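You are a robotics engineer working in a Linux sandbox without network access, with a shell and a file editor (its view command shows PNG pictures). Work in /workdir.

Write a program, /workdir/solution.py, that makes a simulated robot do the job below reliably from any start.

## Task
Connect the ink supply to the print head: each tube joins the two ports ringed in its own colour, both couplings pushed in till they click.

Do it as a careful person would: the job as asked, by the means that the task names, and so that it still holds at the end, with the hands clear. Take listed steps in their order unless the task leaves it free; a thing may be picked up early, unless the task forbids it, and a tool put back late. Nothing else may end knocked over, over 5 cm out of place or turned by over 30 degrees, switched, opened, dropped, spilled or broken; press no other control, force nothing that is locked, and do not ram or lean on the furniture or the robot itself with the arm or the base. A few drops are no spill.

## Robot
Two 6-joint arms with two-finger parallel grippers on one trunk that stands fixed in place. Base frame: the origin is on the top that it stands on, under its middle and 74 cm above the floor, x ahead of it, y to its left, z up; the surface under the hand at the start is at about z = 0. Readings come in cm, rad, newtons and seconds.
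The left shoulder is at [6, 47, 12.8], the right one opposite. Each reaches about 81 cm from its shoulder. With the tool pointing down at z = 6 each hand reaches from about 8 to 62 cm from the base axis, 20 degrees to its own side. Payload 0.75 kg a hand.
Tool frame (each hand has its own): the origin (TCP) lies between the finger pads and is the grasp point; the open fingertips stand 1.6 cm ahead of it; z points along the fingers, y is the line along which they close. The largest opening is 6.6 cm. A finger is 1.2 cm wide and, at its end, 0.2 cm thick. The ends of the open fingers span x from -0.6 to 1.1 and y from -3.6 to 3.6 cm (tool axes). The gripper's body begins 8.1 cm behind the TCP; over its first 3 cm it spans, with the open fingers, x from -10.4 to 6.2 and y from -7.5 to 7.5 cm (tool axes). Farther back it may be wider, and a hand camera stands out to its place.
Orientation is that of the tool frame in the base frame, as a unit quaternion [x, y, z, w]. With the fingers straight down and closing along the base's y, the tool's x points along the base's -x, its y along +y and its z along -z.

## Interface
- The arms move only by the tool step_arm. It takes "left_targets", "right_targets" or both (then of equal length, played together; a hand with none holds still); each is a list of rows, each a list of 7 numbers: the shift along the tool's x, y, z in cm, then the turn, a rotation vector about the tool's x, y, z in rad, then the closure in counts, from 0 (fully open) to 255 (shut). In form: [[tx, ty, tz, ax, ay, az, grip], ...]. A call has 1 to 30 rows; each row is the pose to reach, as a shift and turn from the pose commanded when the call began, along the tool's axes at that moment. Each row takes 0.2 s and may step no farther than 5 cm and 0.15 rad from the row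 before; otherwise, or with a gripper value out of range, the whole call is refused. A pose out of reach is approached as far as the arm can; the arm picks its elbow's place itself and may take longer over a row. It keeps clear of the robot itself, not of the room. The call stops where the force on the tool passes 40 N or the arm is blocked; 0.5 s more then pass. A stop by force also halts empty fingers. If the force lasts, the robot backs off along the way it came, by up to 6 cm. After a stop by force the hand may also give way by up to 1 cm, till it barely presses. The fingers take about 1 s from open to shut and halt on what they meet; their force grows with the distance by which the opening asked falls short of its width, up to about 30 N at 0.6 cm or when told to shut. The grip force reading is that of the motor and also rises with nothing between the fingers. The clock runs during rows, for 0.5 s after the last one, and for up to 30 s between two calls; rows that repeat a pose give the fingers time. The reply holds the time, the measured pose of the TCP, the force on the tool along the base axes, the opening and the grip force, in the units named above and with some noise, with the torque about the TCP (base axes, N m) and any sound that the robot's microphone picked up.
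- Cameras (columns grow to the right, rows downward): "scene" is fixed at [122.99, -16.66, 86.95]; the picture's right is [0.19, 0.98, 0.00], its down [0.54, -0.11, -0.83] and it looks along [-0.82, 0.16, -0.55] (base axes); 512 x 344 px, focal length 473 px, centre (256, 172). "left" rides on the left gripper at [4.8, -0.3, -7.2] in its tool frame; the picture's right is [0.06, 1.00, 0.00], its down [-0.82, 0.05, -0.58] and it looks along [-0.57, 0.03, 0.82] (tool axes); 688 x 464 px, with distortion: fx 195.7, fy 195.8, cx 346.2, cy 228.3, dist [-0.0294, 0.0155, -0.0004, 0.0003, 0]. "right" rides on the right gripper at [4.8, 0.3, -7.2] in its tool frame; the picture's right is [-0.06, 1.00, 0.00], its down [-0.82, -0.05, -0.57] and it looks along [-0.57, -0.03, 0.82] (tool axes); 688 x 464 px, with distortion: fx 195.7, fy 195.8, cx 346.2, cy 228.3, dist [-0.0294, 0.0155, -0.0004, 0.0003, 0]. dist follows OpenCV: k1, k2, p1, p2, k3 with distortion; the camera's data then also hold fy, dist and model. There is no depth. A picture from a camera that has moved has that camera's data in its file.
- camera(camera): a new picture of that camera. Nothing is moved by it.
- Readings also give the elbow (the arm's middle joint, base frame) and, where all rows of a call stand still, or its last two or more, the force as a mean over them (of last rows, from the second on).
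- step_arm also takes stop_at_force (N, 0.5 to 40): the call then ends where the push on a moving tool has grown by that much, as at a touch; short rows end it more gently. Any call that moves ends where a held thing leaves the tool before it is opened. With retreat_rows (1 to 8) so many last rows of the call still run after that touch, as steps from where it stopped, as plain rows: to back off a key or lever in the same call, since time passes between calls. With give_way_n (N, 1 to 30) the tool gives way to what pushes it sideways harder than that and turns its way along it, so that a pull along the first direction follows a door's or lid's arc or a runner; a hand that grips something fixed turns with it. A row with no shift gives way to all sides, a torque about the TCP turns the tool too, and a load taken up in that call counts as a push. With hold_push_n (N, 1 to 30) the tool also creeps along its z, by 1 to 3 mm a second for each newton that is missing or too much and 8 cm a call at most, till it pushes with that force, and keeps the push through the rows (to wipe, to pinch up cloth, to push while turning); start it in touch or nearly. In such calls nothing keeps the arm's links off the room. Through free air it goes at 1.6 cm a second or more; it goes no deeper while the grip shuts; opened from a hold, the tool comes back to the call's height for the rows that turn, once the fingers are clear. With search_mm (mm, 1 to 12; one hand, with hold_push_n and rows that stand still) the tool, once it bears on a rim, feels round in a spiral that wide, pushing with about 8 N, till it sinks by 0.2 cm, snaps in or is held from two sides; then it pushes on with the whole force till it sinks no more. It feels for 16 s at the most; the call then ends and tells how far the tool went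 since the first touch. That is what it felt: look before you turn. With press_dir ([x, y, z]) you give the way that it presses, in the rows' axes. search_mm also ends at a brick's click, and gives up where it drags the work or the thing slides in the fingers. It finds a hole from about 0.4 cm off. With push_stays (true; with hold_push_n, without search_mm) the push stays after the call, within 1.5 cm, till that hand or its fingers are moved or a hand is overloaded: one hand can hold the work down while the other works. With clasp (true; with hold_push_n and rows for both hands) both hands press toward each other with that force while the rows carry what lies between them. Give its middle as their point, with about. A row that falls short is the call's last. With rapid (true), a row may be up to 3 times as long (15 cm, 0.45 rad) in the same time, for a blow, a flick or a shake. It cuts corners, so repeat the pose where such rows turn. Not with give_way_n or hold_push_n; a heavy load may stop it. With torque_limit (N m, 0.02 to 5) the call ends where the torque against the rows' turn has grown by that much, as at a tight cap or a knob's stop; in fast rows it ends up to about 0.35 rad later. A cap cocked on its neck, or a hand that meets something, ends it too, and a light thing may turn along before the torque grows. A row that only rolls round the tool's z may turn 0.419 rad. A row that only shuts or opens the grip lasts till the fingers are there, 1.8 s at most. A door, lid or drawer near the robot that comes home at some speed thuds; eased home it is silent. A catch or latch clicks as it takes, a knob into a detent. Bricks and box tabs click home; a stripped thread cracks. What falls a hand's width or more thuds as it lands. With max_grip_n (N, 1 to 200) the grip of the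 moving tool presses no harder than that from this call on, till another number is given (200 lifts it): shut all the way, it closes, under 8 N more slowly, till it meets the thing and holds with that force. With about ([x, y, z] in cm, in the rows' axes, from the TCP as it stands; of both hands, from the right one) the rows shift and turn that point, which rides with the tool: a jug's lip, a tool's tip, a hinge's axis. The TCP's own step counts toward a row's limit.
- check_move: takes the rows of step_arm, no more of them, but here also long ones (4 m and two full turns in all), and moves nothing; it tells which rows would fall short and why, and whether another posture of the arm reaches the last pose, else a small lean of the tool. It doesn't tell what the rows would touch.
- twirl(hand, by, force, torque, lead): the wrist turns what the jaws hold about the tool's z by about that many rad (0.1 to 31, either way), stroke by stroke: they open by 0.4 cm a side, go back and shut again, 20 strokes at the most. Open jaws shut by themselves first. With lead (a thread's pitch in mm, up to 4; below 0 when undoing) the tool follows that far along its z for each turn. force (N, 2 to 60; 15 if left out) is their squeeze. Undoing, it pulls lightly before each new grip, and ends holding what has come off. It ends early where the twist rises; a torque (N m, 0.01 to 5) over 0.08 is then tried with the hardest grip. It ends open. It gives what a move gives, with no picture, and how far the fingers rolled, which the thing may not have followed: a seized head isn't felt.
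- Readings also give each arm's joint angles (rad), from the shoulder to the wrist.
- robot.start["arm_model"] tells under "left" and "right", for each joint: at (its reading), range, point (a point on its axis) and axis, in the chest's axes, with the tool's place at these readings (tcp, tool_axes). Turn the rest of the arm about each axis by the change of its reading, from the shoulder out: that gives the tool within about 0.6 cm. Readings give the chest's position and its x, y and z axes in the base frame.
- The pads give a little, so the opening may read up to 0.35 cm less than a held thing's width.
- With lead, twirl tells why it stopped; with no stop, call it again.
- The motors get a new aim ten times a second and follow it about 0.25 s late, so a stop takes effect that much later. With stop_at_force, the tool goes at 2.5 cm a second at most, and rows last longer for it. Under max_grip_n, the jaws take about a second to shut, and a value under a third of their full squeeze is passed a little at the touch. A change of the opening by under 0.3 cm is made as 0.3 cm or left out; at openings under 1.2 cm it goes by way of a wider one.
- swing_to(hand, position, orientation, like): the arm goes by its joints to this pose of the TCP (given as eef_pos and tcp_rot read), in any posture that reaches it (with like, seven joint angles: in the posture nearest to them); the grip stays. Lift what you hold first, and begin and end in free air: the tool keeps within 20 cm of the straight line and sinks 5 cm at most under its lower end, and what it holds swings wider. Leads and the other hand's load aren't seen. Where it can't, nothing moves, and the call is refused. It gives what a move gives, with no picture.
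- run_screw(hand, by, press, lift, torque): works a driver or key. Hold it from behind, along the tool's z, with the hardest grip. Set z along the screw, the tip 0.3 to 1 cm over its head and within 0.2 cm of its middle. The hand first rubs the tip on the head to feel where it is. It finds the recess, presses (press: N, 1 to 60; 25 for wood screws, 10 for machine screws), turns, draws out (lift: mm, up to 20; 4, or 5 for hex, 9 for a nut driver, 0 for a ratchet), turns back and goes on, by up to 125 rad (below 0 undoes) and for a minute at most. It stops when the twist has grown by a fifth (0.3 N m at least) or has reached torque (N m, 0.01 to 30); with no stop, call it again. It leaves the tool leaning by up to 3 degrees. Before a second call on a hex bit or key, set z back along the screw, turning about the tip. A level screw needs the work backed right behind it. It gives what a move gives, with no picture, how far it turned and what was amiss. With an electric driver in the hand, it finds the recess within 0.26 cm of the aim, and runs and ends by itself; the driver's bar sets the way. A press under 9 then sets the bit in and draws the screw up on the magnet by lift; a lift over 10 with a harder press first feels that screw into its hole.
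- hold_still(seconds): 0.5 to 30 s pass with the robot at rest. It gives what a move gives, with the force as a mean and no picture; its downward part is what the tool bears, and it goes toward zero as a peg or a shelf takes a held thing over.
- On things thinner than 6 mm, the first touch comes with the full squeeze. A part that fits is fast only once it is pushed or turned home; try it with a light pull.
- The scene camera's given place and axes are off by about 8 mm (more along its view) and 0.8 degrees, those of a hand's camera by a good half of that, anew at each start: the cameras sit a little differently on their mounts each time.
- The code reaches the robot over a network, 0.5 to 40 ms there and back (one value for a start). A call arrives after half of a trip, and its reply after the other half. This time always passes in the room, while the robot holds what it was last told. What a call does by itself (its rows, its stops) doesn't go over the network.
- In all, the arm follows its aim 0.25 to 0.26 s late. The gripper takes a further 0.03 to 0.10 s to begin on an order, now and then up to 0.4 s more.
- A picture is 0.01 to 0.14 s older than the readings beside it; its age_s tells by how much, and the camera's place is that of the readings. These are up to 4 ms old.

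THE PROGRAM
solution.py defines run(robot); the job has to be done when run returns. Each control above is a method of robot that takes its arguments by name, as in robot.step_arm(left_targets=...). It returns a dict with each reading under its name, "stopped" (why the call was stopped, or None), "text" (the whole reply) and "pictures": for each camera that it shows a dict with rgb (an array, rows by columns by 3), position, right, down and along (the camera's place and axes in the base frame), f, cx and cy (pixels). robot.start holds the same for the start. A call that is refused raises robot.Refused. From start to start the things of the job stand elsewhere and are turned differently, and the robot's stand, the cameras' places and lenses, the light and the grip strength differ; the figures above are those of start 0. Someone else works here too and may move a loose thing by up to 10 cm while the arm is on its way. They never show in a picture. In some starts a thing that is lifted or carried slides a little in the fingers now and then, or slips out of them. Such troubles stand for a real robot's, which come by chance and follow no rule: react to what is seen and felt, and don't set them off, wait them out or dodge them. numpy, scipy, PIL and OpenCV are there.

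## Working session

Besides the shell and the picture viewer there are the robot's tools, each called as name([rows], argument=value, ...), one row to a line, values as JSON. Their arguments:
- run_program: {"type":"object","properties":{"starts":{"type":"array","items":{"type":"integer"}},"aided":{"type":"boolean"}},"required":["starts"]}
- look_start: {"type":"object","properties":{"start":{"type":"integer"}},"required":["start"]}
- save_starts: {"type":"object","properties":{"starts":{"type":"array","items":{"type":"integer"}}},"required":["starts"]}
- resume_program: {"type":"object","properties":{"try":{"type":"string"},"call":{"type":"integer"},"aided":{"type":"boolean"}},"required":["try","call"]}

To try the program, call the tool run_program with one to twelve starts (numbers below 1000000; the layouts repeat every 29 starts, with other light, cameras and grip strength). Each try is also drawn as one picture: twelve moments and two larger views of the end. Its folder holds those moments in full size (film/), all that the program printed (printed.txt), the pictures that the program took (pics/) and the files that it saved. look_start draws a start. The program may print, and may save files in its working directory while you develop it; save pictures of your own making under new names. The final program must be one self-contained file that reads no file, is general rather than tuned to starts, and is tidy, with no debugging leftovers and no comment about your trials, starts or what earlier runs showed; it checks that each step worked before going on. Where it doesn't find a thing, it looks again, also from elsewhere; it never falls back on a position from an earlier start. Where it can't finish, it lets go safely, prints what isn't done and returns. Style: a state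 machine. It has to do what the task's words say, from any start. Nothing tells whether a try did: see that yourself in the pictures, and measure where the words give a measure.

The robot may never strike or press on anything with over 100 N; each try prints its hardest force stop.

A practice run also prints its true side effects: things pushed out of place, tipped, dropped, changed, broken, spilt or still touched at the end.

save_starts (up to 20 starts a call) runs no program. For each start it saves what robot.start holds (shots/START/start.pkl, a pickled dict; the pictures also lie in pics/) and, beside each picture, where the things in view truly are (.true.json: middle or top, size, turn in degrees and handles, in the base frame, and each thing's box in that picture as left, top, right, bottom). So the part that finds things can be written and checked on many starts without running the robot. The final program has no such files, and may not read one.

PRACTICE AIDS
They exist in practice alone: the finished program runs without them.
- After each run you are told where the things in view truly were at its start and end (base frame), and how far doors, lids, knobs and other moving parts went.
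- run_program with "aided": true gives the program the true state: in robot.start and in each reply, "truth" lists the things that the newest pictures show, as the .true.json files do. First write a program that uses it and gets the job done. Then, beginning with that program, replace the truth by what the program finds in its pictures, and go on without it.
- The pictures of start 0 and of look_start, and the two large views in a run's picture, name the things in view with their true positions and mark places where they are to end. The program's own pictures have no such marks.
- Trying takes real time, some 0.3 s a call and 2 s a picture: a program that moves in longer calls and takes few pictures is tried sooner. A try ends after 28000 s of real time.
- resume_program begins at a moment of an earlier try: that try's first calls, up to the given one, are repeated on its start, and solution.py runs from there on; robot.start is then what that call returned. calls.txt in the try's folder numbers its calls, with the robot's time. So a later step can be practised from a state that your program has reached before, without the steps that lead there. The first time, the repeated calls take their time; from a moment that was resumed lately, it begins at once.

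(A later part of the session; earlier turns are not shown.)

```bash
cd /workdir && sed -n 416,960p solution.py
```

```text
def coloured_discs(view):
    """Round coloured patches that could be rings: (colour, pixel, place, apparent scale)."""
    discs = []
    scores = hue_scores(cv2.GaussianBlur(view.image, (0, 0), 0.6), table_colour(view))
    for colour in COLOURS[:4]:
        mask = (scores[colour] > 0.35).astype(np.uint8)
        for contour in cv2.findContours(mask, cv2.RETR_EXTERNAL, cv2.CHAIN_APPROX_NONE)[0]:
            if cv2.contourArea(contour) < 60:
                continue
            pixel, sizes, _ = cv2.fitEllipse(contour)
            if abs(cv2.contourArea(contour) / (np.pi * sizes[0] * sizes[1] / 4) - 1) > 0.08:
                continue
            place = view.on_plane(np.array(pixel), UP * PORT_HEIGHT, UP)
            rim = view.on_plane(contour[:, 0].astype(float), place, level(0))
            extent = np.ptp(rim, axis=0)[1:] / (2 * RING_RADIUS)
            if np.all(np.abs(np.log(extent + 1e-6)) < 0.42):
                discs.append((colour, np.array(pixel), place, extent[0]))
    return discs


def ring_look(view, row, place):
    """How ring-like the face looks about this place, and how light it is there."""
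    radii = np.linspace(0, 1.2 * RING_RADIUS, 13)
    pixels = view.pixels(place + radii[:, None, None] * row.circle(16))
    if not view.inside(pixels).all():
        return 0.0, 0.0
    light = np.log(sample(view.image, pixels).mean(-1) + 12)
    return light.mean(1).std() / (light.std(1).mean() + 0.03), light[5:9].mean()


def find_row(view, sign, pitches=Row.PITCHES):
    """The row of ports on this side with its order of colours, or None."""
    discs, spread = coloured_discs(view), np.array([4.0, 4.0, 0.8] + [0.07] * 3)
    best = None
    for group in itertools.product(*([d for d in discs if d[0] == c] for c in COLOURS[:4])):
        colours, pixels, places, scales = map(np.array, zip(*sorted(group, key=lambda d: d[2][1])))
        gaps = np.diff(places[:, 1]) * 2 / (scales[1:] + scales[:-1])
        for pitch in pitches:
            slots = np.r_[0, np.cumsum(np.round(gaps / pitch))].astype(int)
            if len(set(slots)) < 4 or slots.max() > 5 or sign * places[:, 1].mean() < 0:
                continue
            ports = places.mean(0) + np.outer((slots - slots.mean()) * pitch, level(np.pi / 2))
            step, _ = gauss_newton(lambda s: (view.nudged(s).pixels(ports) - pixels).ravel() / 0.5,
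                                   np.zeros(6), 0, spread, soft=20)
            error = np.abs(view.nudged(step).pixels(ports) - pixels).max()
            cost = (error + np.sum((step / spread) ** 2)
                    + (np.log(gaps.sum() / (pitch * slots.max())) / 0.035) ** 2)
            if error < 2 and (best is None or cost < best[0]):
                best = cost, view.nudged(step), ports[0], pitch, dict(zip(slots, map(str, colours)))
    if best is None:
        return None
    _, seen, first, pitch, known = best
    choices = []
    for start in range(max(known) - 5, 1):
        row = Row([first[0], first[1] + (start + 2.5) * pitch, 0], pitch,
                  [known.get(start + i) for i in range(6)])
        plain = [i for i in range(6) if row.colours[i] is None]
        looks = [ring_look(seen, row, row.ports[i]) for i in plain]
        if looks[0][1] < looks[1][1]:
            plain.reverse()
        row.colours[plain[0]], row.colours[plain[1]] = 'white', 'black'
        choices.append((min(look[0] for look in looks), row))
    likeness, row = max(choices, key=lambda choice: choice[0])
    return row if likeness > 0.7 else None


def ring_edges(view, row, reach):
    """Points of the rings' rims, with the pixels where they are seen and the normals there."""
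    circle = row.circle(32)

    def ring(scale, shift=0):
        return row.ports[:, None] + scale * RING_RADIUS * np.roll(circle, shift, 0)

    pixels = view.pixels(ring(1))
    tangent = view.pixels(ring(1, -1)) - view.pixels(ring(1, 1))
    normal = tangent[..., ::-1] * [1, -1] / (np.linalg.norm(tangent, axis=-1, keepdims=True) + 1e-9)
    normal *= np.sign(((pixels - view.pixels(row.ports)[:, None]) * normal).sum(-1))[..., None]
    steps = np.arange(-reach, reach + 0.01, 0.25)
    profile = sample(view.image, pixels[:, :, None] + steps[:, None] * normal[:, :, None])
    inner, outer = (np.median(sample(view.image, view.pixels(ring(s))), 1) for s in (0.65, 1.25))
    contrast = np.linalg.norm(inner - outer, axis=-1) + 1e-6
    share = np.einsum('rpsc,rc->rps', profile - outer[:, None, None],
                      (inner - outer) / contrast[:, None] ** 2)
    good = ((np.abs(share[..., :4].mean(-1) - 1) < 0.3) & (np.abs(share[..., -4:].mean(-1)) < 0.3)
            & view.inside(pixels, reach + 1) & (contrast[:, None] > 40)
            & np.isin(row.colours, COLOURS[:4])[:, None])
    after = np.argmax(share < 0.5, -1).clip(1)[..., None]
    high, low = (np.take_along_axis(share, k, -1)[..., 0] for k in (after - 1, after))
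    shift = steps[after[..., 0] - 1] + 0.25 * (high - 0.5) / np.maximum(high - low, 1e-3)
    return ring(1)[good], (pixels + shift[..., None] * normal)[good], normal[good]


def sight_row(view, row, doubt):
    """The view set right by the rings in it and that fit's information matrix, or None."""
    spread = doubt * np.array([1.0] * 3 + [0.05] * 3)
    step = np.zeros(6)
    if doubt > 0.5:
        expected = dict(zip(row.colours, view.pixels(row.ports)))
        found = {}
        for colour, pixel, _, _ in coloured_discs(view):
            if np.linalg.norm(pixel - expected[colour]) < np.linalg.norm(
                    found.get(colour, expected[colour] + 45) - expected[colour]):
                found[colour] = pixel
        if len(found) < 2:
            return None
        ports, pixels = np.array([row.port(c) for c in found]), np.array(list(found.values()))
        step, _ = gauss_newton(lambda s: (view.nudged(s).pixels(ports) - pixels).ravel() / 1.5,
                               step, 0, spread, soft=10)
    for reach in (5, 3.5, 2.5):
        points, pixels, normals = ring_edges(view.nudged(step), row, reach)
        if len(points) < 24:
            return None

        def misfit(s):
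            return ((view.nudged(s).pixels(points) - pixels) * normals).sum(-1) / 0.4

        step, information = gauss_newton(misfit, step, 0, spread, rounds=3)
    if np.median(np.abs(misfit(step))) > 1.2:
        return None
    return view.nudged(step), information


# ---------------------------------------------------------------- hand and eye

class Eye:
    """An arm's camera.  It fits the joints' offsets, its own mount and its row's place."""

    FINGER_CORNERS = np.array([[0.85, -3.3, 1.58], [0.85, 3.3, 1.58]])

    def __init__(self, arm):
        self.arm, self.row, self.misfit = arm, None, 0.0
        self.mount = np.zeros(6)
        self.sightings, self.corners, self.fingers = [], None, None

    def look(self):
        picture = self.arm.robot.camera(camera=self.arm.side)['pictures'][self.arm.side]
        return self.corrected(View(picture), self.arm.q, self.arm.offset, self.mount)

    def corrected(self, raw, q, offset, mount):
        place, tool = self.arm.chain.pose(q)
        true_place, true_tool = self.arm.chain.pose(q + offset)
        return raw.at(true_place + true_tool @ (tool.T @ (raw.place - place) + mount[:3]),
                      true_tool @ rotation(mount[3:]) @ tool.T @ raw.axes)

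    def note(self, view, doubt):
        """Keeps what the rings tell of this view, the newest; gives it as they set it right."""
        sighting = sight_row(view, self.row, doubt)
        if sighting is None:
            return None
        seen, information = sighting
        play = np.diag([0.08] * 3 + [0.003] * 3) ** 2
        weight = information @ np.linalg.inv(np.eye(6) + play @ information)
        values, vectors = np.linalg.eigh((weight + weight.T) / 2)
        into_row = np.kron(np.eye(2), self.row.axes)
        self.sightings.append((View(view.picture, image=view.image[:1]), self.arm.q.copy(),
                               self.row.axes.T @ (seen.place - self.row.middle),
                               self.row.axes.T @ seen.axes,
                               (vectors * np.sqrt(values.clip(0))).T @ into_row))
        return seen

    def find_fingers(self, views):
        """The open fingers are what stays dark in every view; notes their front corners."""
        light = np.array([view.image.mean(-1) / table_colour(view).mean() for view in views])
        brightest = cv2.GaussianBlur(light.max(0), (0, 0), 1.0)
        self.fingers = ndimage.binary_dilation(brightest < 0.62, iterations=3)
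        usual = np.sort(light, 0)[len(views) // 2:].mean(0)
        place, tool = self.arm.pose()
        corners = []
        for expected, inward in zip(views[-1].pixels(place + self.FINGER_CORNERS @ tool.T), (1, -1)):
            grid = expected + np.stack(np.meshgrid(*[np.arange(-36, 36, 0.25)] * 2), -1)
            patch = sample(usual, grid)
            dark = patch < (np.percentile(patch, 3) + np.percentile(patch, 85)) / 2
            labels = ndimage.label(dark)[0]
            finger = grid[labels == np.bincount(labels[dark]).argmax()]
            reach = finger @ [0.6 * inward, -0.8]
            corners.append(finger[reach > reach.max() - 0.3].mean(0))
        self.corners = np.array(corners)

    def fit(self):
        """Fits offsets, mount and row to all the sightings so far."""
        def misfit(values):
            row = Row(values[12:], self.row.pitch, self.row.colours)
            errors = []
            for raw, q, place, axes, weight in self.sightings:
                view = self.corrected(raw, q, values[:6], values[6:12])
                errors.append(weight @ np.r_[row.axes.T @ (view.place - row.middle) - place,
                                             rotation_vector(row.axes.T @ view.axes @ axes.T)])
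            if self.corners is not None:
                tcp, tool = self.arm.chain.pose(q + values[:6])
                errors.append((view.pixels(tcp + self.FINGER_CORNERS @ tool.T)
                               - self.corners).ravel() / 0.6)
            return np.concatenate(errors)

        guess = np.r_[self.arm.offset, self.mount, self.row.place]
        spread = np.r_[[0.025] * 3, [0.06] * 3, [0.4] * 3, [0.007] * 3, 5, 5, 0.05]
        values, _ = gauss_newton(misfit, guess, np.r_[np.zeros(12), guess[12:14], 0], spread,
                                 rounds=4, soft=4)
        self.arm.offset, self.mount = values[:6], values[6:12]
        self.row.put(values[12:])
        self.misfit = misfit(values).std()


# ---------------------------------------------------------------- the couplings

def patch(along, across, step=0.15):
    """Points that fill a rectangle, and its mirror image, in a coupling's own axes."""
    a, b = np.meshgrid(np.arange(along[0], along[1] + 1e-6, step),
                       np.arange(across[0], across[1] + 1e-6, step))
    points = np.column_stack([a.ravel(), b.ravel()])
    return np.vstack([points, points * [1, -1]])


def laid(points, poses):
    """The points, given in a coupling's axes, for each pose (x, y, heading)."""
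    x, y, heading = (v[..., None] for v in np.moveaxis(np.asarray(poses, float), -1, 0))
    a, b = points.T
    return np.stack([x + a * np.cos(heading) - b * np.sin(heading),
                     y + a * np.sin(heading) + b * np.cos(heading)], -1)


class Plan:
    """What a view shows of the things on the table, redrawn as seen from straight above."""

    STEP = 0.125
    BODY = patch((-1.15, 1.15), (0.1, 0.55))
    FLANKS = patch((-1.2, 1.2), (0.85, 1.3))
    ENDS = np.vstack([patch((1.4, 2.0), (0.35, 0.65)), patch((-2.3, -1.7), (0.6, 0.75))])
    AHEAD = patch((2.4, 3.6), (0.1, 0.4), 0.3)
    COLLAR = patch((-1.9, -1.45), (0.05, 0.2))
    TUBE = patch((-3.8, -2.3), (0.05, 0.2))
    BETWEEN_FINGERS = patch((-1.5, 0.9), (0.85, 1.6))
    BEYOND_SHADOW = np.vstack([patch((-1.5, 2.0), (1.6, 2.0), 0.2), patch((2.2, 3.0), (0.6, 2.0), 0.2)])
    LINE = patch((-1.2, 1.2), (0.06, 0.06), 0.3)
    VERGES = patch((-1.2, 1.2), (0.5, 0.8), 0.3)

    def __init__(self, view, fingers, room):
        height = view.place[2] - BODY_RADIUS
        reach = min(1.25 * height + 2, 32)
        self.view = view
        self.origin = view.place[:2] - reach
        steps = np.arange(0, 2 * reach, self.STEP)
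        x, y = np.meshgrid(self.origin[0] + steps, self.origin[1] + steps)
        points = np.stack([x, y, np.full_like(x, BODY_RADIUS)], -1)
        pixels = view.pixels(points)
        self.seen = view.inside(pixels) & (np.linalg.norm(points - view.place, axis=-1) < 1.6 * height + 1)
        self.seen[[0, -1]] = self.seen[:, [0, -1]] = False
        if fingers is not None:
            self.seen &= sample(fingers.astype(np.float32), pixels) < 0.5
        self.seen &= ~room.hides(points, view.place)
        self.rgb = sample(cv2.GaussianBlur(view.image, (0, 0), 0.5), pixels)
        r, g, b = np.moveaxis(np.log((self.rgb + 12) / (table_colour(view) + 12)), -1, 0)
        tan = self.seen & (np.abs(b - g) < 0.11) & (np.abs(r - g + 0.02) < 0.16) & (g > -0.8)
        self.bare = cv2.erode(tan.astype(np.uint8), np.ones((3, 3), np.uint8)).astype(np.float32)
        weight = cv2.blur(self.bare, (33, 33))[..., None]
        table = (cv2.blur(self.rgb * self.bare[..., None], (33, 33))
                 + 0.01 * table_colour(view)) / (weight + 0.01)
        # The floor is white and the robot black, too: keep to the table and to slim things.
        self.top = np.zeros(self.seen.shape, np.uint8)
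        tan_points = cv2.findNonZero(cv2.erode(self.bare, self.disc(0.4)))
        if tan_points is not None:
            cv2.fillConvexPoly(self.top, cv2.convexHull(tan_points), 1)
        self.top = cv2.dilate(self.top, self.disc(0.4))
        self.scores = {colour: (score * self.seen * self.top).astype(np.float32)
                       for colour, score in hue_scores(self.rgb, table).items()}
        black = cv2.morphologyEx(self.scores['black'], cv2.MORPH_CLOSE, self.disc(0.3))
        wide = cv2.morphologyEx(black, cv2.MORPH_OPEN, self.disc(1.4))
        self.scores['black'] = black * (1 - cv2.dilate(wide, self.disc(0.8)))

    def disc(self, radius):
        return cv2.getStructuringElement(cv2.MORPH_ELLIPSE, (2 * int(radius / self.STEP) + 1,) * 2)

    def read(self, layer, points):
        return sample(np.asarray(layer, np.float32), (points - self.origin) / self.STEP)

    def table_end(self):
        """How far ahead the table top is seen to go."""
        columns = np.flatnonzero(self.bare.sum(0) > 0.3 * self.seen.sum(0) + 8)
        return self.origin[0] + self.STEP * columns.max() if len(columns) else np.inf

    def likeness(self, colour, poses):
        """How much a coupling of this colour each pose looks like; a clear one gets about 1.5."""
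        def mean(layer, points):
            return self.read(self.scores[layer], laid(points, poses)).mean(-1)

        collar = mean('white', self.COLLAR)
        if colour == 'black':
            collar -= past(collar, 0.3, 0.0)
        return (mean(colour, self.BODY) - 0.9 * mean(colour, self.FLANKS)
                - 0.4 * mean(colour, self.ENDS) - 0.3 * mean(colour, self.AHEAD)
                + 0.4 * collar + 0.3 * mean(colour, self.TUBE))

    def couplings(self, colour):
        """The couplings of this colour in full view, as (likeness, pose), the likeliest first."""
        fill = cv2.GaussianBlur(self.scores[colour], (0, 0), 0.45 / self.STEP)
        core = (fill > 0.55) & (fill - cv2.GaussianBlur(fill, (0, 0), 1.3 / self.STEP) > 0.2)
        labels, count = ndimage.label(core)
        found = []
        for label in range(1, count + 1):
            spot = self.origin + np.argwhere(labels == label).mean(0)[::-1] * self.STEP
            headings = np.arange(0, 2 * np.pi, np.pi / 12)
            poses = np.array([[*(spot + slide * level(h)[:2]), h]
                              for h in headings for slide in (-0.3, 0, 0.4, 0.8)])
            for size in (1, 1, 0.5, 0.25, 0.12):
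                best = poses[np.argmax(self.likeness(colour, poses))]
                poses = best + size * np.array(list(itertools.product(
                    (-0.2, 0, 0.2), (-0.2, 0, 0.2), (-0.1, -0.05, 0, 0.05, 0.1))))
            likeness = float(self.likeness(colour, best[None])[0])
            whole = self.read(self.seen, laid(np.vstack([self.BODY, self.COLLAR]), best)).mean()
            if likeness > 0.75 and whole > 0.97:
                found.append((likeness, best))
        found.sort(key=lambda item: -item[0])
        return [item for i, item in enumerate(found)
                if all(apart(item[1], pose) > 4 for _, pose in found[:i])]

    def stretches(self, colour):
        """Poses along the middle of the tube of this colour."""
        line = cv2.GaussianBlur(self.scores[colour], (0, 0), 0.2 / self.STEP)
        crest = (line > 0.4) & ((line >= ndimage.maximum_filter1d(line, 5, 0))
                                | (line >= ndimage.maximum_filter1d(line, 5, 1)))
        spots = self.origin + np.argwhere(crest)[::3, ::-1][:1500] * self.STEP
        if not len(spots):
            return np.zeros((0, 3))
        poses = np.array([[[*spot, h] for h in np.arange(0, np.pi, np.pi / 20)] for spot in spots])
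        fit = (self.read(self.scores[colour], laid(self.LINE, poses)).mean(-1)
               - 2 * self.read(self.scores[colour], laid(self.VERGES, poses)).mean(-1))
        return poses[np.arange(len(spots)), fit.argmax(1)][fit.max(1) > 0.6]

    def cover(self, colour, zone, pose):
        return float(self.read(self.scores[colour], laid(zone, pose)).mean())

    def crowding(self, colour, pose):
        """How much else lies where the fingers shut on this coupling, its shadow apart."""
        covers = {other: self.cover(other, self.BETWEEN_FINGERS, pose) for other in COLOURS}
        covers['black'] = min(covers['black'], 3 * self.cover('black', self.BEYOND_SHADOW, pose))
        return sum(covers.values()) - covers[colour]

    def riders(self, colour, pose):
        """The colours of the tubes that lie on this coupling's tube, the nearest first."""
        along, across = np.arange(-2.4, -13, -0.2), np.arange(-5, 5, 0.07)
        points = laid(np.array(list(itertools.product(along, across))), pose).reshape(len(along), -1, 2)
        own = self.read(cv2.GaussianBlur(self.scores[colour], (0, 0), 0.1 / self.STEP), points)
        # Trace the tube as the smoothest way along its colour, then see what interrupts it.
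        total, steps = -20 * across ** 2, []
        for line in own:
            ways = total - 5 * (across[:, None] - across) ** 2
            steps.append(ways.argmax(1))
            total = ways.max(1) + line
        way = [total.argmax()]
        for step in steps[:0:-1]:
            way.insert(0, step[way[0]])
        trace = np.arange(len(along)), way
        gaps = (own[trace] < 0.3) & ndimage.binary_dilation((own[trace] > 0.5) | (along > -2.5), iterations=5)
        covered = {other: gaps & (self.read(score, points[trace]) > 0.5)
                   for other, score in self.scores.items() if other != colour}
        return sorted((other for other in covered if covered[other].sum() > 1),
                      key=lambda other: covered[other].argmax())

    def clutter(self, colour, points):
        """How much of other tubes lies at the points, and which of them show the table top."""
        others = np.max([score for c, score in self.scores.items() if c != colour], 0)
        return self.read(others, points), self.read(self.seen * self.top, points) > 0.9


def stand_off(view, fingers, row, colour):
    """How far short of home the coupling of this colour stands in its port; None if it isn't seen."""
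    outs, shifts = np.arange(1.6, 3.9, 0.025), np.arange(-0.3, 1.0, 0.025)
    sides = np.array([0.5, 0.58] if colour == 'white' else [0.05, 0.15, 0.25, 0.5, 0.58])
    sides = np.r_[sides, -sides]
    pixels = view.pixels(row.port(colour) + np.outer(sides, row.along)[:, None] + np.outer(outs, row.out))
    rgb = sample(view.image, pixels)
    body = rgb[:, outs < 2.3]
    if (sample(fingers.astype(np.float32), pixels).max() > 0
            or hue_scores(body, table_colour(view))[colour].mean() < 0.25):
        return None
    # The body ends where its own colour does; its shoulders show a little farther out.
    unlike = np.linalg.norm(rgb - np.median(body, 1, keepdims=True), axis=-1)
    steps = ndimage.gaussian_filter1d(unlike, 4, axis=1, order=1)
    score = np.mean([np.interp(shifts + 2.58 + 0.12 * (abs(side) > 0.4), outs, step)
                     for side, step in zip(sides, steps)], 0)
    return shifts[score.argmax()] if score.max() > 4 and shifts[score.argmax()] > -0.17 else None


def front_edge(view, middle, ahead):
    """How far a held coupling sits ahead of where its middle is thought to be, or None."""
    table = table_colour(view)
    steps = np.arange(-3.6, 3.6, 0.025)
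    shifts = np.arange(-1.0, 1.0, 0.025)
    score = 0
    for sides, end, sign, weight in (((0.38, 0.46, 0.54), BODY_HALF, 1, 1.0), ((0.05, 0.1), STEM_END, 1, 0.6),
                                     ((0.48, 0.55), -BODY_HALF, -1, 0.5)):
        sides = np.r_[sides, -np.array(sides)]
        rise = np.sqrt(BODY_RADIUS ** 2 - sides ** 2) * (end != STEM_END)
        lines = middle + np.outer(sides, np.cross(UP, ahead)) + np.outer(rise, UP)
        rgb = sample(view.image, view.pixels(lines[:, None] + np.outer(steps, ahead)))
        r, g, b = np.moveaxis(np.log((rgb + 6) / (table + 6)), -1, 0)
        bare = (past(np.hypot(r - g, b - g), 0.3, 0.08) * past(g, -1.7, -1.2)).mean(0)
        step = ndimage.gaussian_filter1d(bare, 5, order=1) * 12.5
        score = score + weight * sign * np.interp(shifts + end, steps, step)
    return shifts[score.argmax()] if score.max() > 0.6 else None


# ---------------------------------------------------------------- keeping clear

def mirrored(points):
    points = np.array(points, float)
    return np.vstack([points, points * [1, -1, 1]])


def finger_ends(opening):
    return mirrored([[-0.6, opening / 2 + 0.1, 1.6], [0.85, opening / 2 + 0.1, 1.6]])


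def hand_hull(opening):
    """Points on the outside of the fingers and of the gripper's body, in the tool frame."""
    fingers = [[side * (0.7 + 1.9 * t), opening / 2 + 0.25 + 2.5 * t, 1.6 - 6.3 * t]
               for side in (-1, 1) for t in np.linspace(0, 1, 5)]
    rail = [[x, y, z] for x in (-2.5, 2.5) for y in (0, 2.5, 5, 7.5) for z in (-8, -10.3)]
    mounts = [[6.2, 1.2, -8.1], [6.2, 1.2, -9.6], [-7, 2.5, -12], [-11.4, 0, -10.3],
              [-11.4, 2.5, -10.3], [-12.6, 2.5, -12.8], [-9, 2.5, -14.6]]
    wrist = [[x, 4, z] for x in (-4, 4) for z in (-16, -23)]
    return mirrored(fingers), mirrored(rail + mounts + wrist)


class Room:
    """The boxes, the arms' feet and the couplings that are home."""

    FOOT_RADIUS = 12.0
    BOX_HEIGHT, TALL_HEIGHT, SET_BACK = 7.6, 20.0, 0.8

    def __init__(self, arms):
        self.feet = [arm.chain.points[0, :2] for arm in arms]
        self.rows = {}
        self.home = set()

    def hides(self, points, eye):
        hidden = np.zeros(points.shape[:-1], bool)
        for row in self.rows.values():
            hidden |= row.hides(points, eye)
        for foot in self.feet:
            hidden |= apart(points, foot) < self.FOOT_RADIUS + 0.5
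        return hidden

    def under_tubes(self, poses, side, margin=0.0, coming=()):
        """Which poses lie in front of the ports where connected tubes, and the coming ones, hang."""
        row, sign = self.rows[side], SIDES[side]
        colours = [colour for s, colour in self.home if s == side] + list(coming)
        outermost = max((sign * row.port(colour)[1] for colour in colours), default=-np.inf)
        beyond = np.maximum(poses[..., 0] - row.middle[0] - 12.5, sign * poses[..., 1] - outermost - 3.5)
        return beyond < margin

    def gap(self, points, side, feet=True):
        """Distance of the nearest point from anything hard but the table."""
        gaps = []
        for owner, row in self.rows.items():
            out, along, _ = row.local(points).T
            doubt = 0.0 if owner == side else 1.2
            beyond = np.abs(along + 1.5 * SIDES[owner]) - row.half_length - 1.5
            for depth, top in ((0, self.BOX_HEIGHT), (self.SET_BACK, self.TALL_HEIGHT)):
                clear = np.column_stack([out + depth, beyond, points[:, 2] - top])
                gaps.append(np.linalg.norm(clear.clip(0), axis=1) + clear.max(1).clip(max=0) - doubt)
            for colour in (colour for s, colour in self.home if s == owner):
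                nearest = row.port(colour) + np.outer(out.clip(0, 4.0), row.out)
                gaps.append(np.linalg.norm(points - nearest, axis=1) - BODY_RADIUS - doubt)
        for foot in self.feet * feet:
            radius = np.where(points[:, 2] < 4, self.FOOT_RADIUS, 8.0)
            gaps.append(apart(points, foot) - radius)
        return float(np.min(gaps, initial=50))

    def clearance(self, arm, q, opening):
        place, tool, joints, _ = arm.chain.links(q + arm.offset)
        fingers, body = (place + points @ tool.T for points in hand_hull(opening))
        forearm = joints[2] + np.outer(np.linspace(0, 1, 6), joints[4] - joints[2])
        return min(self.gap(np.vstack([fingers, body]), arm.side),
                   self.gap(forearm, arm.side, feet=False) - 3.5, body[:, 2].min() - 0.5,
                   arm.sign * body[:, 1].min() + 32 if arm.sign > 0 else 32 - body[:, 1].max())


class Grasp:
    """A way to come down on a thing whose middle lies at this pose (x, y, heading).

    A 'deep' grasp takes a coupling with the fingertips on the table, a 'shallow' one with
    the fingertips above any tube beside it; a 'tube' grasp takes a tube, whose coupling
    lies by lead ahead of it.
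    """

    HOVER = 6.0
    OPENINGS = {'deep': 2.8, 'shallow': 2.3, 'tube': 1.7}

    def __init__(self, pose, kind='deep', lean=LEAN, roll=0.0, flipped=False, lead=0.0):
        self.pose, self.style = np.array(pose, float), (kind, lean, roll, flipped, lead)
        self.kind, self.opening, self.flipped, self.lead = kind, self.OPENINGS[kind], flipped, lead
        self.coupling = self.pose + lead * level(pose[2])
        heading = pose[2] + np.pi * flipped
        self.tool = hand_axes(heading, lean, roll)
        self.up = rotation(level(heading) * roll) @ UP
        place = np.r_[pose[:2], TUBE_RADIUS if kind == 'tube' else BODY_RADIUS] - self.tool @ [0.17, 0, 1.3]
        if kind == 'tube':
            # Of two slanted fingers the lower comes down close by the tube, or the upper passes over it.
            place += 1.3 * self.tool[2, 1] * self.tool[:, 1]
        spare = (place + finger_ends(self.opening) @ self.tool.T)[:, 2].min()
        self.place = place - self.up * (min(spare, 0) if kind == 'shallow' else spare) / self.up[2]

    def above(self, height):
        return self.place + height * self.up, self.tool

    def moved(self, pose):
        return Grasp(pose, *self.style)

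    def clearance(self, arm, room):
        """The least gap on the way down; negative where it is out of reach."""
        gaps = []
        for height, opening in ((0, self.opening), (3, self.opening), (self.HOVER, OPEN)):
            q = arm.posture(*self.above(height))
            gaps.append(-1.0 if q is None else room.clearance(arm, q, opening))
            if gaps[-1] < 0:
                break
        return min(gaps)


# ---------------------------------------------------------------- the job

class Job:
    """The state machine.  Each state is a method that returns the next one.

    Setting up, for each arm:  begin, find_ports, calibrate, feel_table; then make_order.
    For each end of a tube:    choose, find, pick, carry, enter, push, release.
    If it lies badly:          shift, tug or defer, and find it anew.
    If it jams or slips out:   back_out, lay_back or lost.
    At the end:                check_ports, reseat if need be, finish.
    """

    VISITS, LOOKS_PER_VISIT, RESEATS = 3, 7, 4
    VIEWPOINTS = ((33, 16, 17), (30, 12, 14), (30, 21, 14), (38, 16, 22), (35, 8, 16))
    # Each push: its force, the depth that the tip must have reached, and the degrees to rock through.
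    PUSHES = ((8, -0.2, (0, 0)), (10, 0.0, (0, 0)), (12, 0.05, (0, 0)), (14, 0.18, (0, 0)),
              (13, 0.28, (2, 4, 6, 6)), (13, 0.28, (3, 0, -2, -4, -6, -6)))
    AROUND = patch((-2.7, 2.4), (0.15, 2.0), 0.3)
    BEHIND = patch((-7.0, -3.0), (0.15, 0.5), 0.3)

    def __init__(self, robot):
        self.arms = {side: Arm(robot, side) for side in SIDES}
        self.room = Room(self.arms.values())
        self.viewpoints = {side: list(self.VIEWPOINTS) for side in SIDES}
        self.eyes, self.pitches = {}, Row.PITCHES
        # What has been seen.  An end is a pair (side, colour).
```

```bash
cd /workdir && for d in runs/034_start70*; do echo "== $d: $(tail -n 3 $d/printed.txt | tr '\n' '|' | cut -c1-200)"; done
```

```text
== runs/034_start7000: 
== runs/034_start7001: 
== runs/034_start7002: 
== runs/034_start7003: 
== runs/034_start7004: 
== runs/034_start7005: 
== runs/034_start7006:     if abs(cv2.contourArea(contour) / (np.pi * sizes[0] * sizes[1] / 4) - 1) > 0.08:|           ~~~~~~~~~~~~~~~~~~~~~~~~~^~~~~~~~~~~~~~~~~~~~~~~~~~~~~~~~~~~|ZeroDivisionError: float division by zero|
== runs/034_start7007: 
== runs/034_start7008: 
== runs/034_start7009: 
== runs/034_start7010: 
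== runs/034_start7011: 
```

```bash
cd /workdir && sed -n 960,1340p solution.py
```

```text
        # What has been seen.  An end is a pair (side, colour).
        self.plans, self.lying, self.edges = [], {}, {}
        self.port_error = {side: np.zeros(3) for side in SIDES}
        # What is to be done, and what has been tried.
        self.to_clear, self.order, self.clearing = [], [], False
        self.rescued, self.deferred, self.unchecked, self.felt = set(), set(), set(), set()
        self.visits, self.reseats = collections.Counter(), collections.Counter()
        self.tugged = collections.defaultdict(list)
        # The end in hand.
        self.side, self.colour, self.looks = 'right', None, 0
        self.pose = self.grasp = self.port = self.held = self.held_axis = None
        self.aims, self.aside, self.pitch, self.face = [], np.zeros(2), 0.0, 0.0
        self.gap, self.latched = 0.0, False

    def run(self):
        state = self.begin
        while state:
            try:
                state = state()
            except self.arm.robot.Refused as refusal:
                print(f'A move was refused: {refusal}')
                state = self.give_up if state != self.give_up else None
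        for side, colour in itertools.product(SIDES, COLOURS):
            if (side, colour) not in self.room.home:
                print(f'Not done: the {colour} tube is not connected on the {side}.')

    # ------------------------------------------------------------ the arm at work

    @property
    def arm(self):
        return self.arms[self.side]

    @property
    def eye(self):
        return self.eyes[self.side]

    @property
    def row(self):
        return self.room.rows[self.side]

    @property
    def other_side(self):
        return 'left' if self.side == 'right' else 'right'

    @property
    def end(self):
        return self.side, self.colour

    def travel(self, place, tool, height=11.0):
        """Moves up, over and down to the pose by a way that is clear; tells whether it got there."""
        arm, place = self.arm, np.asarray(place, float)
        here, turn = arm.pose()
        opening = max(arm.reading('opening'), OPEN * (arm.grip == 0))
        face = max([row.middle[0] for row in self.room.rows.values()], default=0)
        best = None
        for out, top in ((0, height), (9, height), (14, height), (9, 7), (19, height + 5), (0, 0)):
            ways = [(np.maximum(p, [face + out, -np.inf, top]), r) for p, r in ((here, turn), (place, tool))]
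            poses = [way for way, end in zip(ways, (here, place)) if np.linalg.norm(way[0] - end) > 0.8]
            postures = arm.route(poses + [(place, tool)])
            if postures is None:
                continue
            gaps = [self.room.clearance(arm, q, opening) for q in [arm.q] + postures]
            spare = min(gaps) - min(1.5, gaps[0], gaps[-1]) + 0.1
            if best is None or spare > best[0]:
                best = spare, min(gaps), postures
            if spare >= 0:
                break
        if best is None or (best[0] < 0 and best[1] < 0.4):
            return False
        return not arm.follow(best[2])

    def park(self):
        self.arm.want_opening(OPEN)
        foot = self.arm.chain.points[0]
        return self.travel([foot[0] + 24, foot[1] - 3 * self.arm.sign, 22], hand_axes(np.pi, 0.35))

    def take_turn(self, side):
        if side != self.side:
            self.park()
            self.side, self.plans = side, []

    # ------------------------------------------------------------ looking

    def look_down(self):
        plan = Plan(self.eye.look(), self.eye.fingers, self.room)
        self.plans.insert(0, plan)
        return plan

    def survey(self, across=24.0):
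        """Looks at the near and the far half of the table; notes and gives the couplings there."""
        self.arm.want_opening(OPEN)
        plans = []
        for out, lean in ((19.5, 0.44), (27, 0.0)):
            place = [self.row.middle[0] + out, across * self.arm.sign, 19]
            if self.travel(place, hand_axes(np.pi, lean)):
                plans.append(self.look_down())
        seen = {(self.side, colour): self.loose_end(plans, colour) for colour in COLOURS}
        seen = {end: pose for end, pose in seen.items() if pose is not None and end not in self.room.home}
        self.lying.update(seen)
        return seen

    def other_port(self, colour):
        """The port that holds the other end of this tube, if that is home."""
        home = (self.other_side, colour) in self.room.home
        return self.room.rows[self.other_side].port(colour) if home else None

    def loose_end(self, plans, colour):
        """The pose of the coupling of this colour that this arm is to take, if it is in view."""
        port, found = self.other_port(colour), []
        for plan in plans:
            for likeness, pose in plan.couplings(colour):
                if port is None:
                    mine = self.arm.sign * pose[1] > -2
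                else:
                    pixel = plan.view.pixels(port + BODY_HALF * self.row.out)
                    mine = apart(plan.view.on_plane(pixel, UP * BODY_RADIUS, UP), pose) > 4
                if mine:
                    found.append((likeness + 0.01 * self.arm.sign * pose[1], pose))
        return max(found, key=lambda item: item[0], default=(0, None))[1]

    def clutter(self, zone, poses):
        """The share of the zone about each pose that other tubes cover; unseen places count some."""
        points = laid(zone, poses)
        amount = np.full(points.shape[:-1], 0.2)
        for plan in reversed(self.plans):
            others, seen = plan.clutter(self.colour, points)
            amount[seen] = others[seen]
        return amount.mean(-1)

    def hover(self, sighted):
        """Hovers over the grasp and sets it by the poses sighted from there; False if that fails."""
        for _ in range(3):
            if not self.travel(*self.grasp.above(Grasp.HOVER)):
                return False
            poses = sighted(self.look_down())
            if not len(poses):
                return False
            change = poses[0] - self.grasp.pose
            self.grasp = self.grasp.moved(poses[0])
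            if self.grasp.clearance(self.arm, self.room) < 0.4:
                return False
            if np.linalg.norm(change[:2]) < 2 and abs(wrapped(change[2])) < 0.35:
                return True
        return False

    def near_couplings(self, plan):
        poses = [pose for _, pose in plan.couplings(self.colour) if apart(pose, self.grasp.pose) < 11]
        if poses:
            self.pose = self.lying[self.end] = poses[0]
        return poses

    def near_stretches(self, plan):
        poses = plan.stretches(self.colour)
        poses[:, 2] = self.grasp.pose[2] + wrapped(2 * (poses[:, 2] - self.grasp.pose[2])) / 2
        return poses[np.argsort(apart(poses, self.grasp.pose))]

    # ------------------------------------------------------------ planning

    def workable(self, pose, margin):
        """Whether the coupling can be taken there in the way that suits the ports."""
        return Grasp(pose).clearance(self.arm, self.room) > margin

    def outward(self, poses):
        """How far out on this arm's side of the two boxes the poses lie."""
        return self.arm.sign * (poses[..., 1] - np.mean([row.middle[1] for row in self.room.rows.values()]))

    def covered(self, poses, margin=0.0):
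        """Which poses will have tubes hanging over them by the time that this one's turn comes."""
        return self.room.under_tubes(poses, self.side, margin, self.order[:self.order.index(self.colour)])

    def in_the_way(self, pose):
        """Whether tubes that are connected before this one may come to lie on or over the coupling."""
        between_boxes = self.outward(pose) < 19 and pose[0] - self.row.middle[0] < 24
        return self.colour != self.order[0] and (between_boxes or self.covered(pose, -1.0))

    def on_brink(self, end):
        return self.lying[end][0] > self.edges[end[0]] - 2

    def rank(self, end):
        """Of a tube's two ends, one that a drag may draw under the connected tubes goes first."""
        side, colour = end
        exposed = end in self.lying and self.room.under_tubes(self.lying[end], side, 5.0)
        return self.visits[end], self.order.index(colour), not exposed, side != self.side

    def upright_grasp(self, pose, kind, lead=0.0):
        """The most upright grasp that can take the thing at this pose, or None."""
        slants = list(itertools.product((0, 15, -15, 30), (0, 8, 16, 24)))
        if kind == 'tube':
            # Fingertips that slant both ways meet a tube with their corners only, and lose it.
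            slants = [(lean, roll) for lean, roll in slants if abs(lean) + roll < 32] + [(0, 28), (0, 32)]
        styles = [(lean, way * roll, flipped) for (lean, roll), way, flipped
                  in itertools.product(slants, (1, -1), (False, True)) if roll or way > 0]
        for lean, roll, flipped in sorted(styles, key=lambda s: 0.7 * abs(s[0]) + abs(s[1]) + 3 * s[2]):
            grasp = Grasp(pose, kind, np.radians(lean), np.radians(roll), flipped, lead)
            if grasp.clearance(self.arm, self.room) > 0.65:
                return grasp
        return None

    def overhung(self, zone, pose):
        """Whether the last picture shows a connected tube that hangs over the zone about the pose."""
        return (self.room.under_tubes(pose, self.side, 1.8)
                and any(self.plans[0].cover(colour, zone, pose) > 0.03
                        for _, colour in self.room.home if colour != self.colour))

    def loose_riders(self):
        """The tubes, not yet connected on this side, that the last picture shows lying on this one."""
        return [colour for colour in self.plans[0].riders(self.colour, self.pose)
                if (self.side, colour) not in self.room.home]

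    def free_spot(self, grasp, least_move):
        """The grasp moved so that the coupling lies well in a clear place, or None."""
        pose, now = grasp.pose, grasp.coupling[:2]
        anchor = pose[:2] - 16 * level(pose[2])[:2]
        out, across = np.meshgrid(np.arange(8, 27.5, 0.4), np.arange(6, 40, 1.0))
        spots = np.column_stack([self.row.middle[0] + out.ravel(), self.arm.sign * across.ravel()])
        ends = np.column_stack([spots, np.arctan2(*(spots - anchor).T[::-1])])
        poses = np.column_stack([laid(np.array([[-grasp.lead, 0]]), ends)[:, 0], ends[:, 2]])
        spans, moves = apart(poses, anchor), apart(poses, pose)
        margins = self.edges[self.side] - spots[:, 0]
        costs = (30 * self.clutter(self.AROUND, ends) + 5 * self.clutter(self.BEHIND, ends)
                 + 0.04 * moves + 0.1 * np.abs(self.outward(ends) - 26) + 0.15 * (7 - margins).clip(0)
                 + 0.2 * (14 - spans).clip(0) + 1.5 * (np.abs(wrapped(poses[:, 2] - pose[2])) - 0.7).clip(0)
                 + 0.7 * self.covered(ends, 2.5) + 0.7 * self.covered(ends))
        fit = (moves >= least_move) & (moves < 24) & (margins > 4) & ~self.room.under_tubes(ends, self.side)
        port, far_end = self.other_port(self.colour), self.lying.get((self.other_side, self.colour))
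        if port is not None:
            far_end = port + 5 * self.row.out
            fit &= apart(spots, far_end) < max(TUBE_LENGTH - 6, apart(now, far_end))
        elif far_end is not None:
            reach = max(TUBE_LENGTH + 4, apart(now, far_end)) + max(-self.outward(far_end) - 24, 0)
            costs += 0.25 * (apart(spots, far_end) - reach).clip(0)
        for i in np.flatnonzero(fit)[np.argsort(costs[fit])][:400]:
            if self.workable(ends[i], 2.0) and grasp.moved(poses[i]).clearance(self.arm, self.room) > 1:
                return grasp.moved(poses[i])
        return None

    def farther_spot(self, grasp):
        """The grasp on a tube moved away from its coupling, so as to haul that along; or None."""
        poses = grasp.pose + np.array(list(itertools.product(range(-12, 13), range(-12, 13), [0])))
        moves, gains = apart(poses, grasp.pose), apart(poses, self.pose) - apart(grasp.pose, self.pose)
        costs = np.abs(gains - 10) + 0.3 * moves + 10 * self.clutter(self.AROUND * 0.6, poses)
        fit = ((moves > 5) & (poses[:, 0] > self.row.middle[0] + 12.5)
               & (poses[:, 0] < self.edges[self.side] - 4))
        port = self.other_port(self.colour)
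        if port is not None:
            far_end = port + 5 * self.row.out
            fit &= apart(poses, far_end) < apart(grasp.pose, far_end) + 1
        spots = (Grasp(pose, 'tube', 0.0, 0.0, grasp.flipped) for pose in poses[fit][np.argsort(costs[fit])])
        return next((spot for spot in spots if spot.clearance(self.arm, self.room) > 1), None)

    # ------------------------------------------------------------ taking and putting

    def touch_down(self, grasp):
        """Lowers the fingertips till they touch; gives how far above the table they stopped."""
        arm = self.arm
        arm.go(grasp.above(2.0), grasp.above(arm.floor + 0.55))
        postures = [arm.posture(*grasp.above(arm.floor + height)) for height in np.arange(0.4, -0.85, -0.15)]
        if all(q is not None for q in postures):
            lead = arm.lead(postures[0], postures[-1], arm.aim - arm.q)
            arm.send([q + lead for q in postures], stop_at_force=6)
        height = (arm.pose()[0] - grasp.place)[2]
        return height

    def come_down(self, grasp):
        """Lowers the fingertips to the grasp, making up for what the joints' friction holds back."""
        arm, height = self.arm, self.arm.floor
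        arm.go(grasp.above(2.0), grasp.above(height + 0.4))
        for _ in range(3):
            arm.go(grasp.above(height), free=False)
            excess = (arm.pose()[0] - grasp.place)[2] - arm.floor
            bearing = arm.reading('contact_force')[2] > 9
            if excess < 0.15 or bearing:
                break
            height -= min(excess, 0.4)

    def shut(self, aim):
        self.arm.want_opening(0)
        self.arm.send([aim] * 3)
        self.arm.set_opening(0)

    def take(self, grasp):
        """Comes down and shuts the fingers; gives the width that they hold and their height."""
        arm = self.arm
        arm.want_opening(grasp.opening)
        if grasp.kind == 'shallow':
            self.come_down(grasp)
        else:
            height = self.touch_down(grasp)
        if grasp.kind == 'tube':
            # The lower of two slanted fingers has to stay on the table while they shut.
            arm.go(grasp.above(height - 0.15 - grasp.opening / 2 * abs(grasp.tool[2, 1])), free=False)
        self.shut(arm.ease_off() if grasp.kind == 'deep' else arm.aim)
        return arm.reading('opening'), (arm.pose()[0] - grasp.place)[2] - arm.floor

    def lift(self):
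        """Lifts what is held, drawing a stem out from under any tube that lies across it."""
        place, tool = self.arm.pose()
        up, back = self.grasp.up, -level(self.grasp.pose[2]) * (self.grasp.kind != 'tube')
        for way in (3.0, 1.5, 0.0):
            if self.grasp.moved(self.grasp.pose + way * back).clearance(self.arm, self.room) > 0.6:
                break
        self.arm.go((place + 0.8 * up, tool), (place + 1.8 * up + 0.8 * way * back, tool),
                    (place + 5 * up + way * back, tool))

    def move_aside(self, spot, least_width, most_width):
        """Takes what lies under the hand and, if it has the right width, lays it on the spot."""
        if least_width < self.take(self.grasp)[0] < most_width:
            self.lift()
            self.put_down(spot)
        else:
            self.let_go(self.grasp.up)

    def holding(self):
        return 0.95 < self.arm.reading('opening') < 1.6

    def let_go(self, up=UP):
        self.arm.set_opening(2.4)
        place, tool = self.arm.pose()
        self.arm.go((place + 5 * up, tool))

    def put_down(self, spot):
        if self.travel(*spot.above(2.5), height=6.5) and self.arm.reading('opening') > 0.05:
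            self.arm.go(spot.above(self.arm.floor + 0.2))
        self.let_go(spot.up)
        self.lying[self.end] = spot.coupling

    # ------------------------------------------------------------ at the port

    def aimed(self, depth, aside=(0, 0), pitch=0.0):
        """The tool's pose with the stem's tip so deep in the port, and so far aside of it."""
        lean = np.arctan2(self.held_axis[2], self.held_axis[0])
        tool = hand_axes(self.row.place[2] + np.pi, lean + self.pitch + pitch)
        tip = self.port + self.row.axes @ [-depth, *aside]
        return tip - tool @ (self.held + STEM_END * self.held_axis), tool

    def off_port(self):
        """The tip's depth in the port and its distance aside of it (along the row, up)."""
        place, tool = self.arm.pose()
        out, *aside = (place + tool @ (self.held + STEM_END * self.held_axis) - self.port) @ self.row.axes
        return -out, np.array(aside)

    def depth(self):
        """The tip's depth in the port, counted from the face where that has been felt."""
        return self.off_port()[0] - self.face

    def sight_port(self):
        """Takes the port's place and the coupling's seat in the fingers from a new picture."""
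        view, self.face = self.eye.look(), 0.0
        sighting = sight_row(view, self.row, 0.15)
        if sighting:
            seen, port = sighting[0], self.row.port(self.colour)
            error = view.place + view.axes @ seen.axes.T @ (port - seen.place) - port
            self.port = port + error * [0.5, 1.0, 0.5] + self.port_error[self.side]
        place, tool = self.arm.pose()
        slide = front_edge(view, place + tool @ self.held, tool @ self.held_axis)
        if slide is not None:
            self.held = self.held + slide * self.held_axis

    def shove(self, force, rocks=(0, 0)):
        """Presses along the port's axis, rocking up and down about the tip by these degrees."""
        arm = self.arm
        depth, aside = self.off_port()
        postures = [arm.posture(*self.aimed(depth, aside, np.radians(rock))) for rock in rocks]
        aims = [arm.pressing(q, self.port, -force * self.row.out) for q in postures if q is not None]
        if aims:
            arm.send([(arm.aim + aims[0]) / 2] + aims)

    def feel_round(self, radius):
        """Slides the lightly pressed tip round a small circle, for it to drop into the hole."""
        arm, depth = self.arm, self.off_port()[0]
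        angles = self.arm.sign * np.pi / 2 + np.arange(9) * np.pi / 4
        asides = [self.aside, *(self.aside + radius * np.column_stack([np.sin(angles), np.cos(angles)]))]
        aims = []
        for before, aside in zip(asides, asides[1:]):
            q = arm.posture(*self.aimed(depth, aside))
            if q is not None:
                aims.append(arm.pressing(q, self.port, -4.5 * self.row.out,
                                         self.row.axes @ [0, *(aside - before)]))
        arm.send(aims)

    def relax(self):
```

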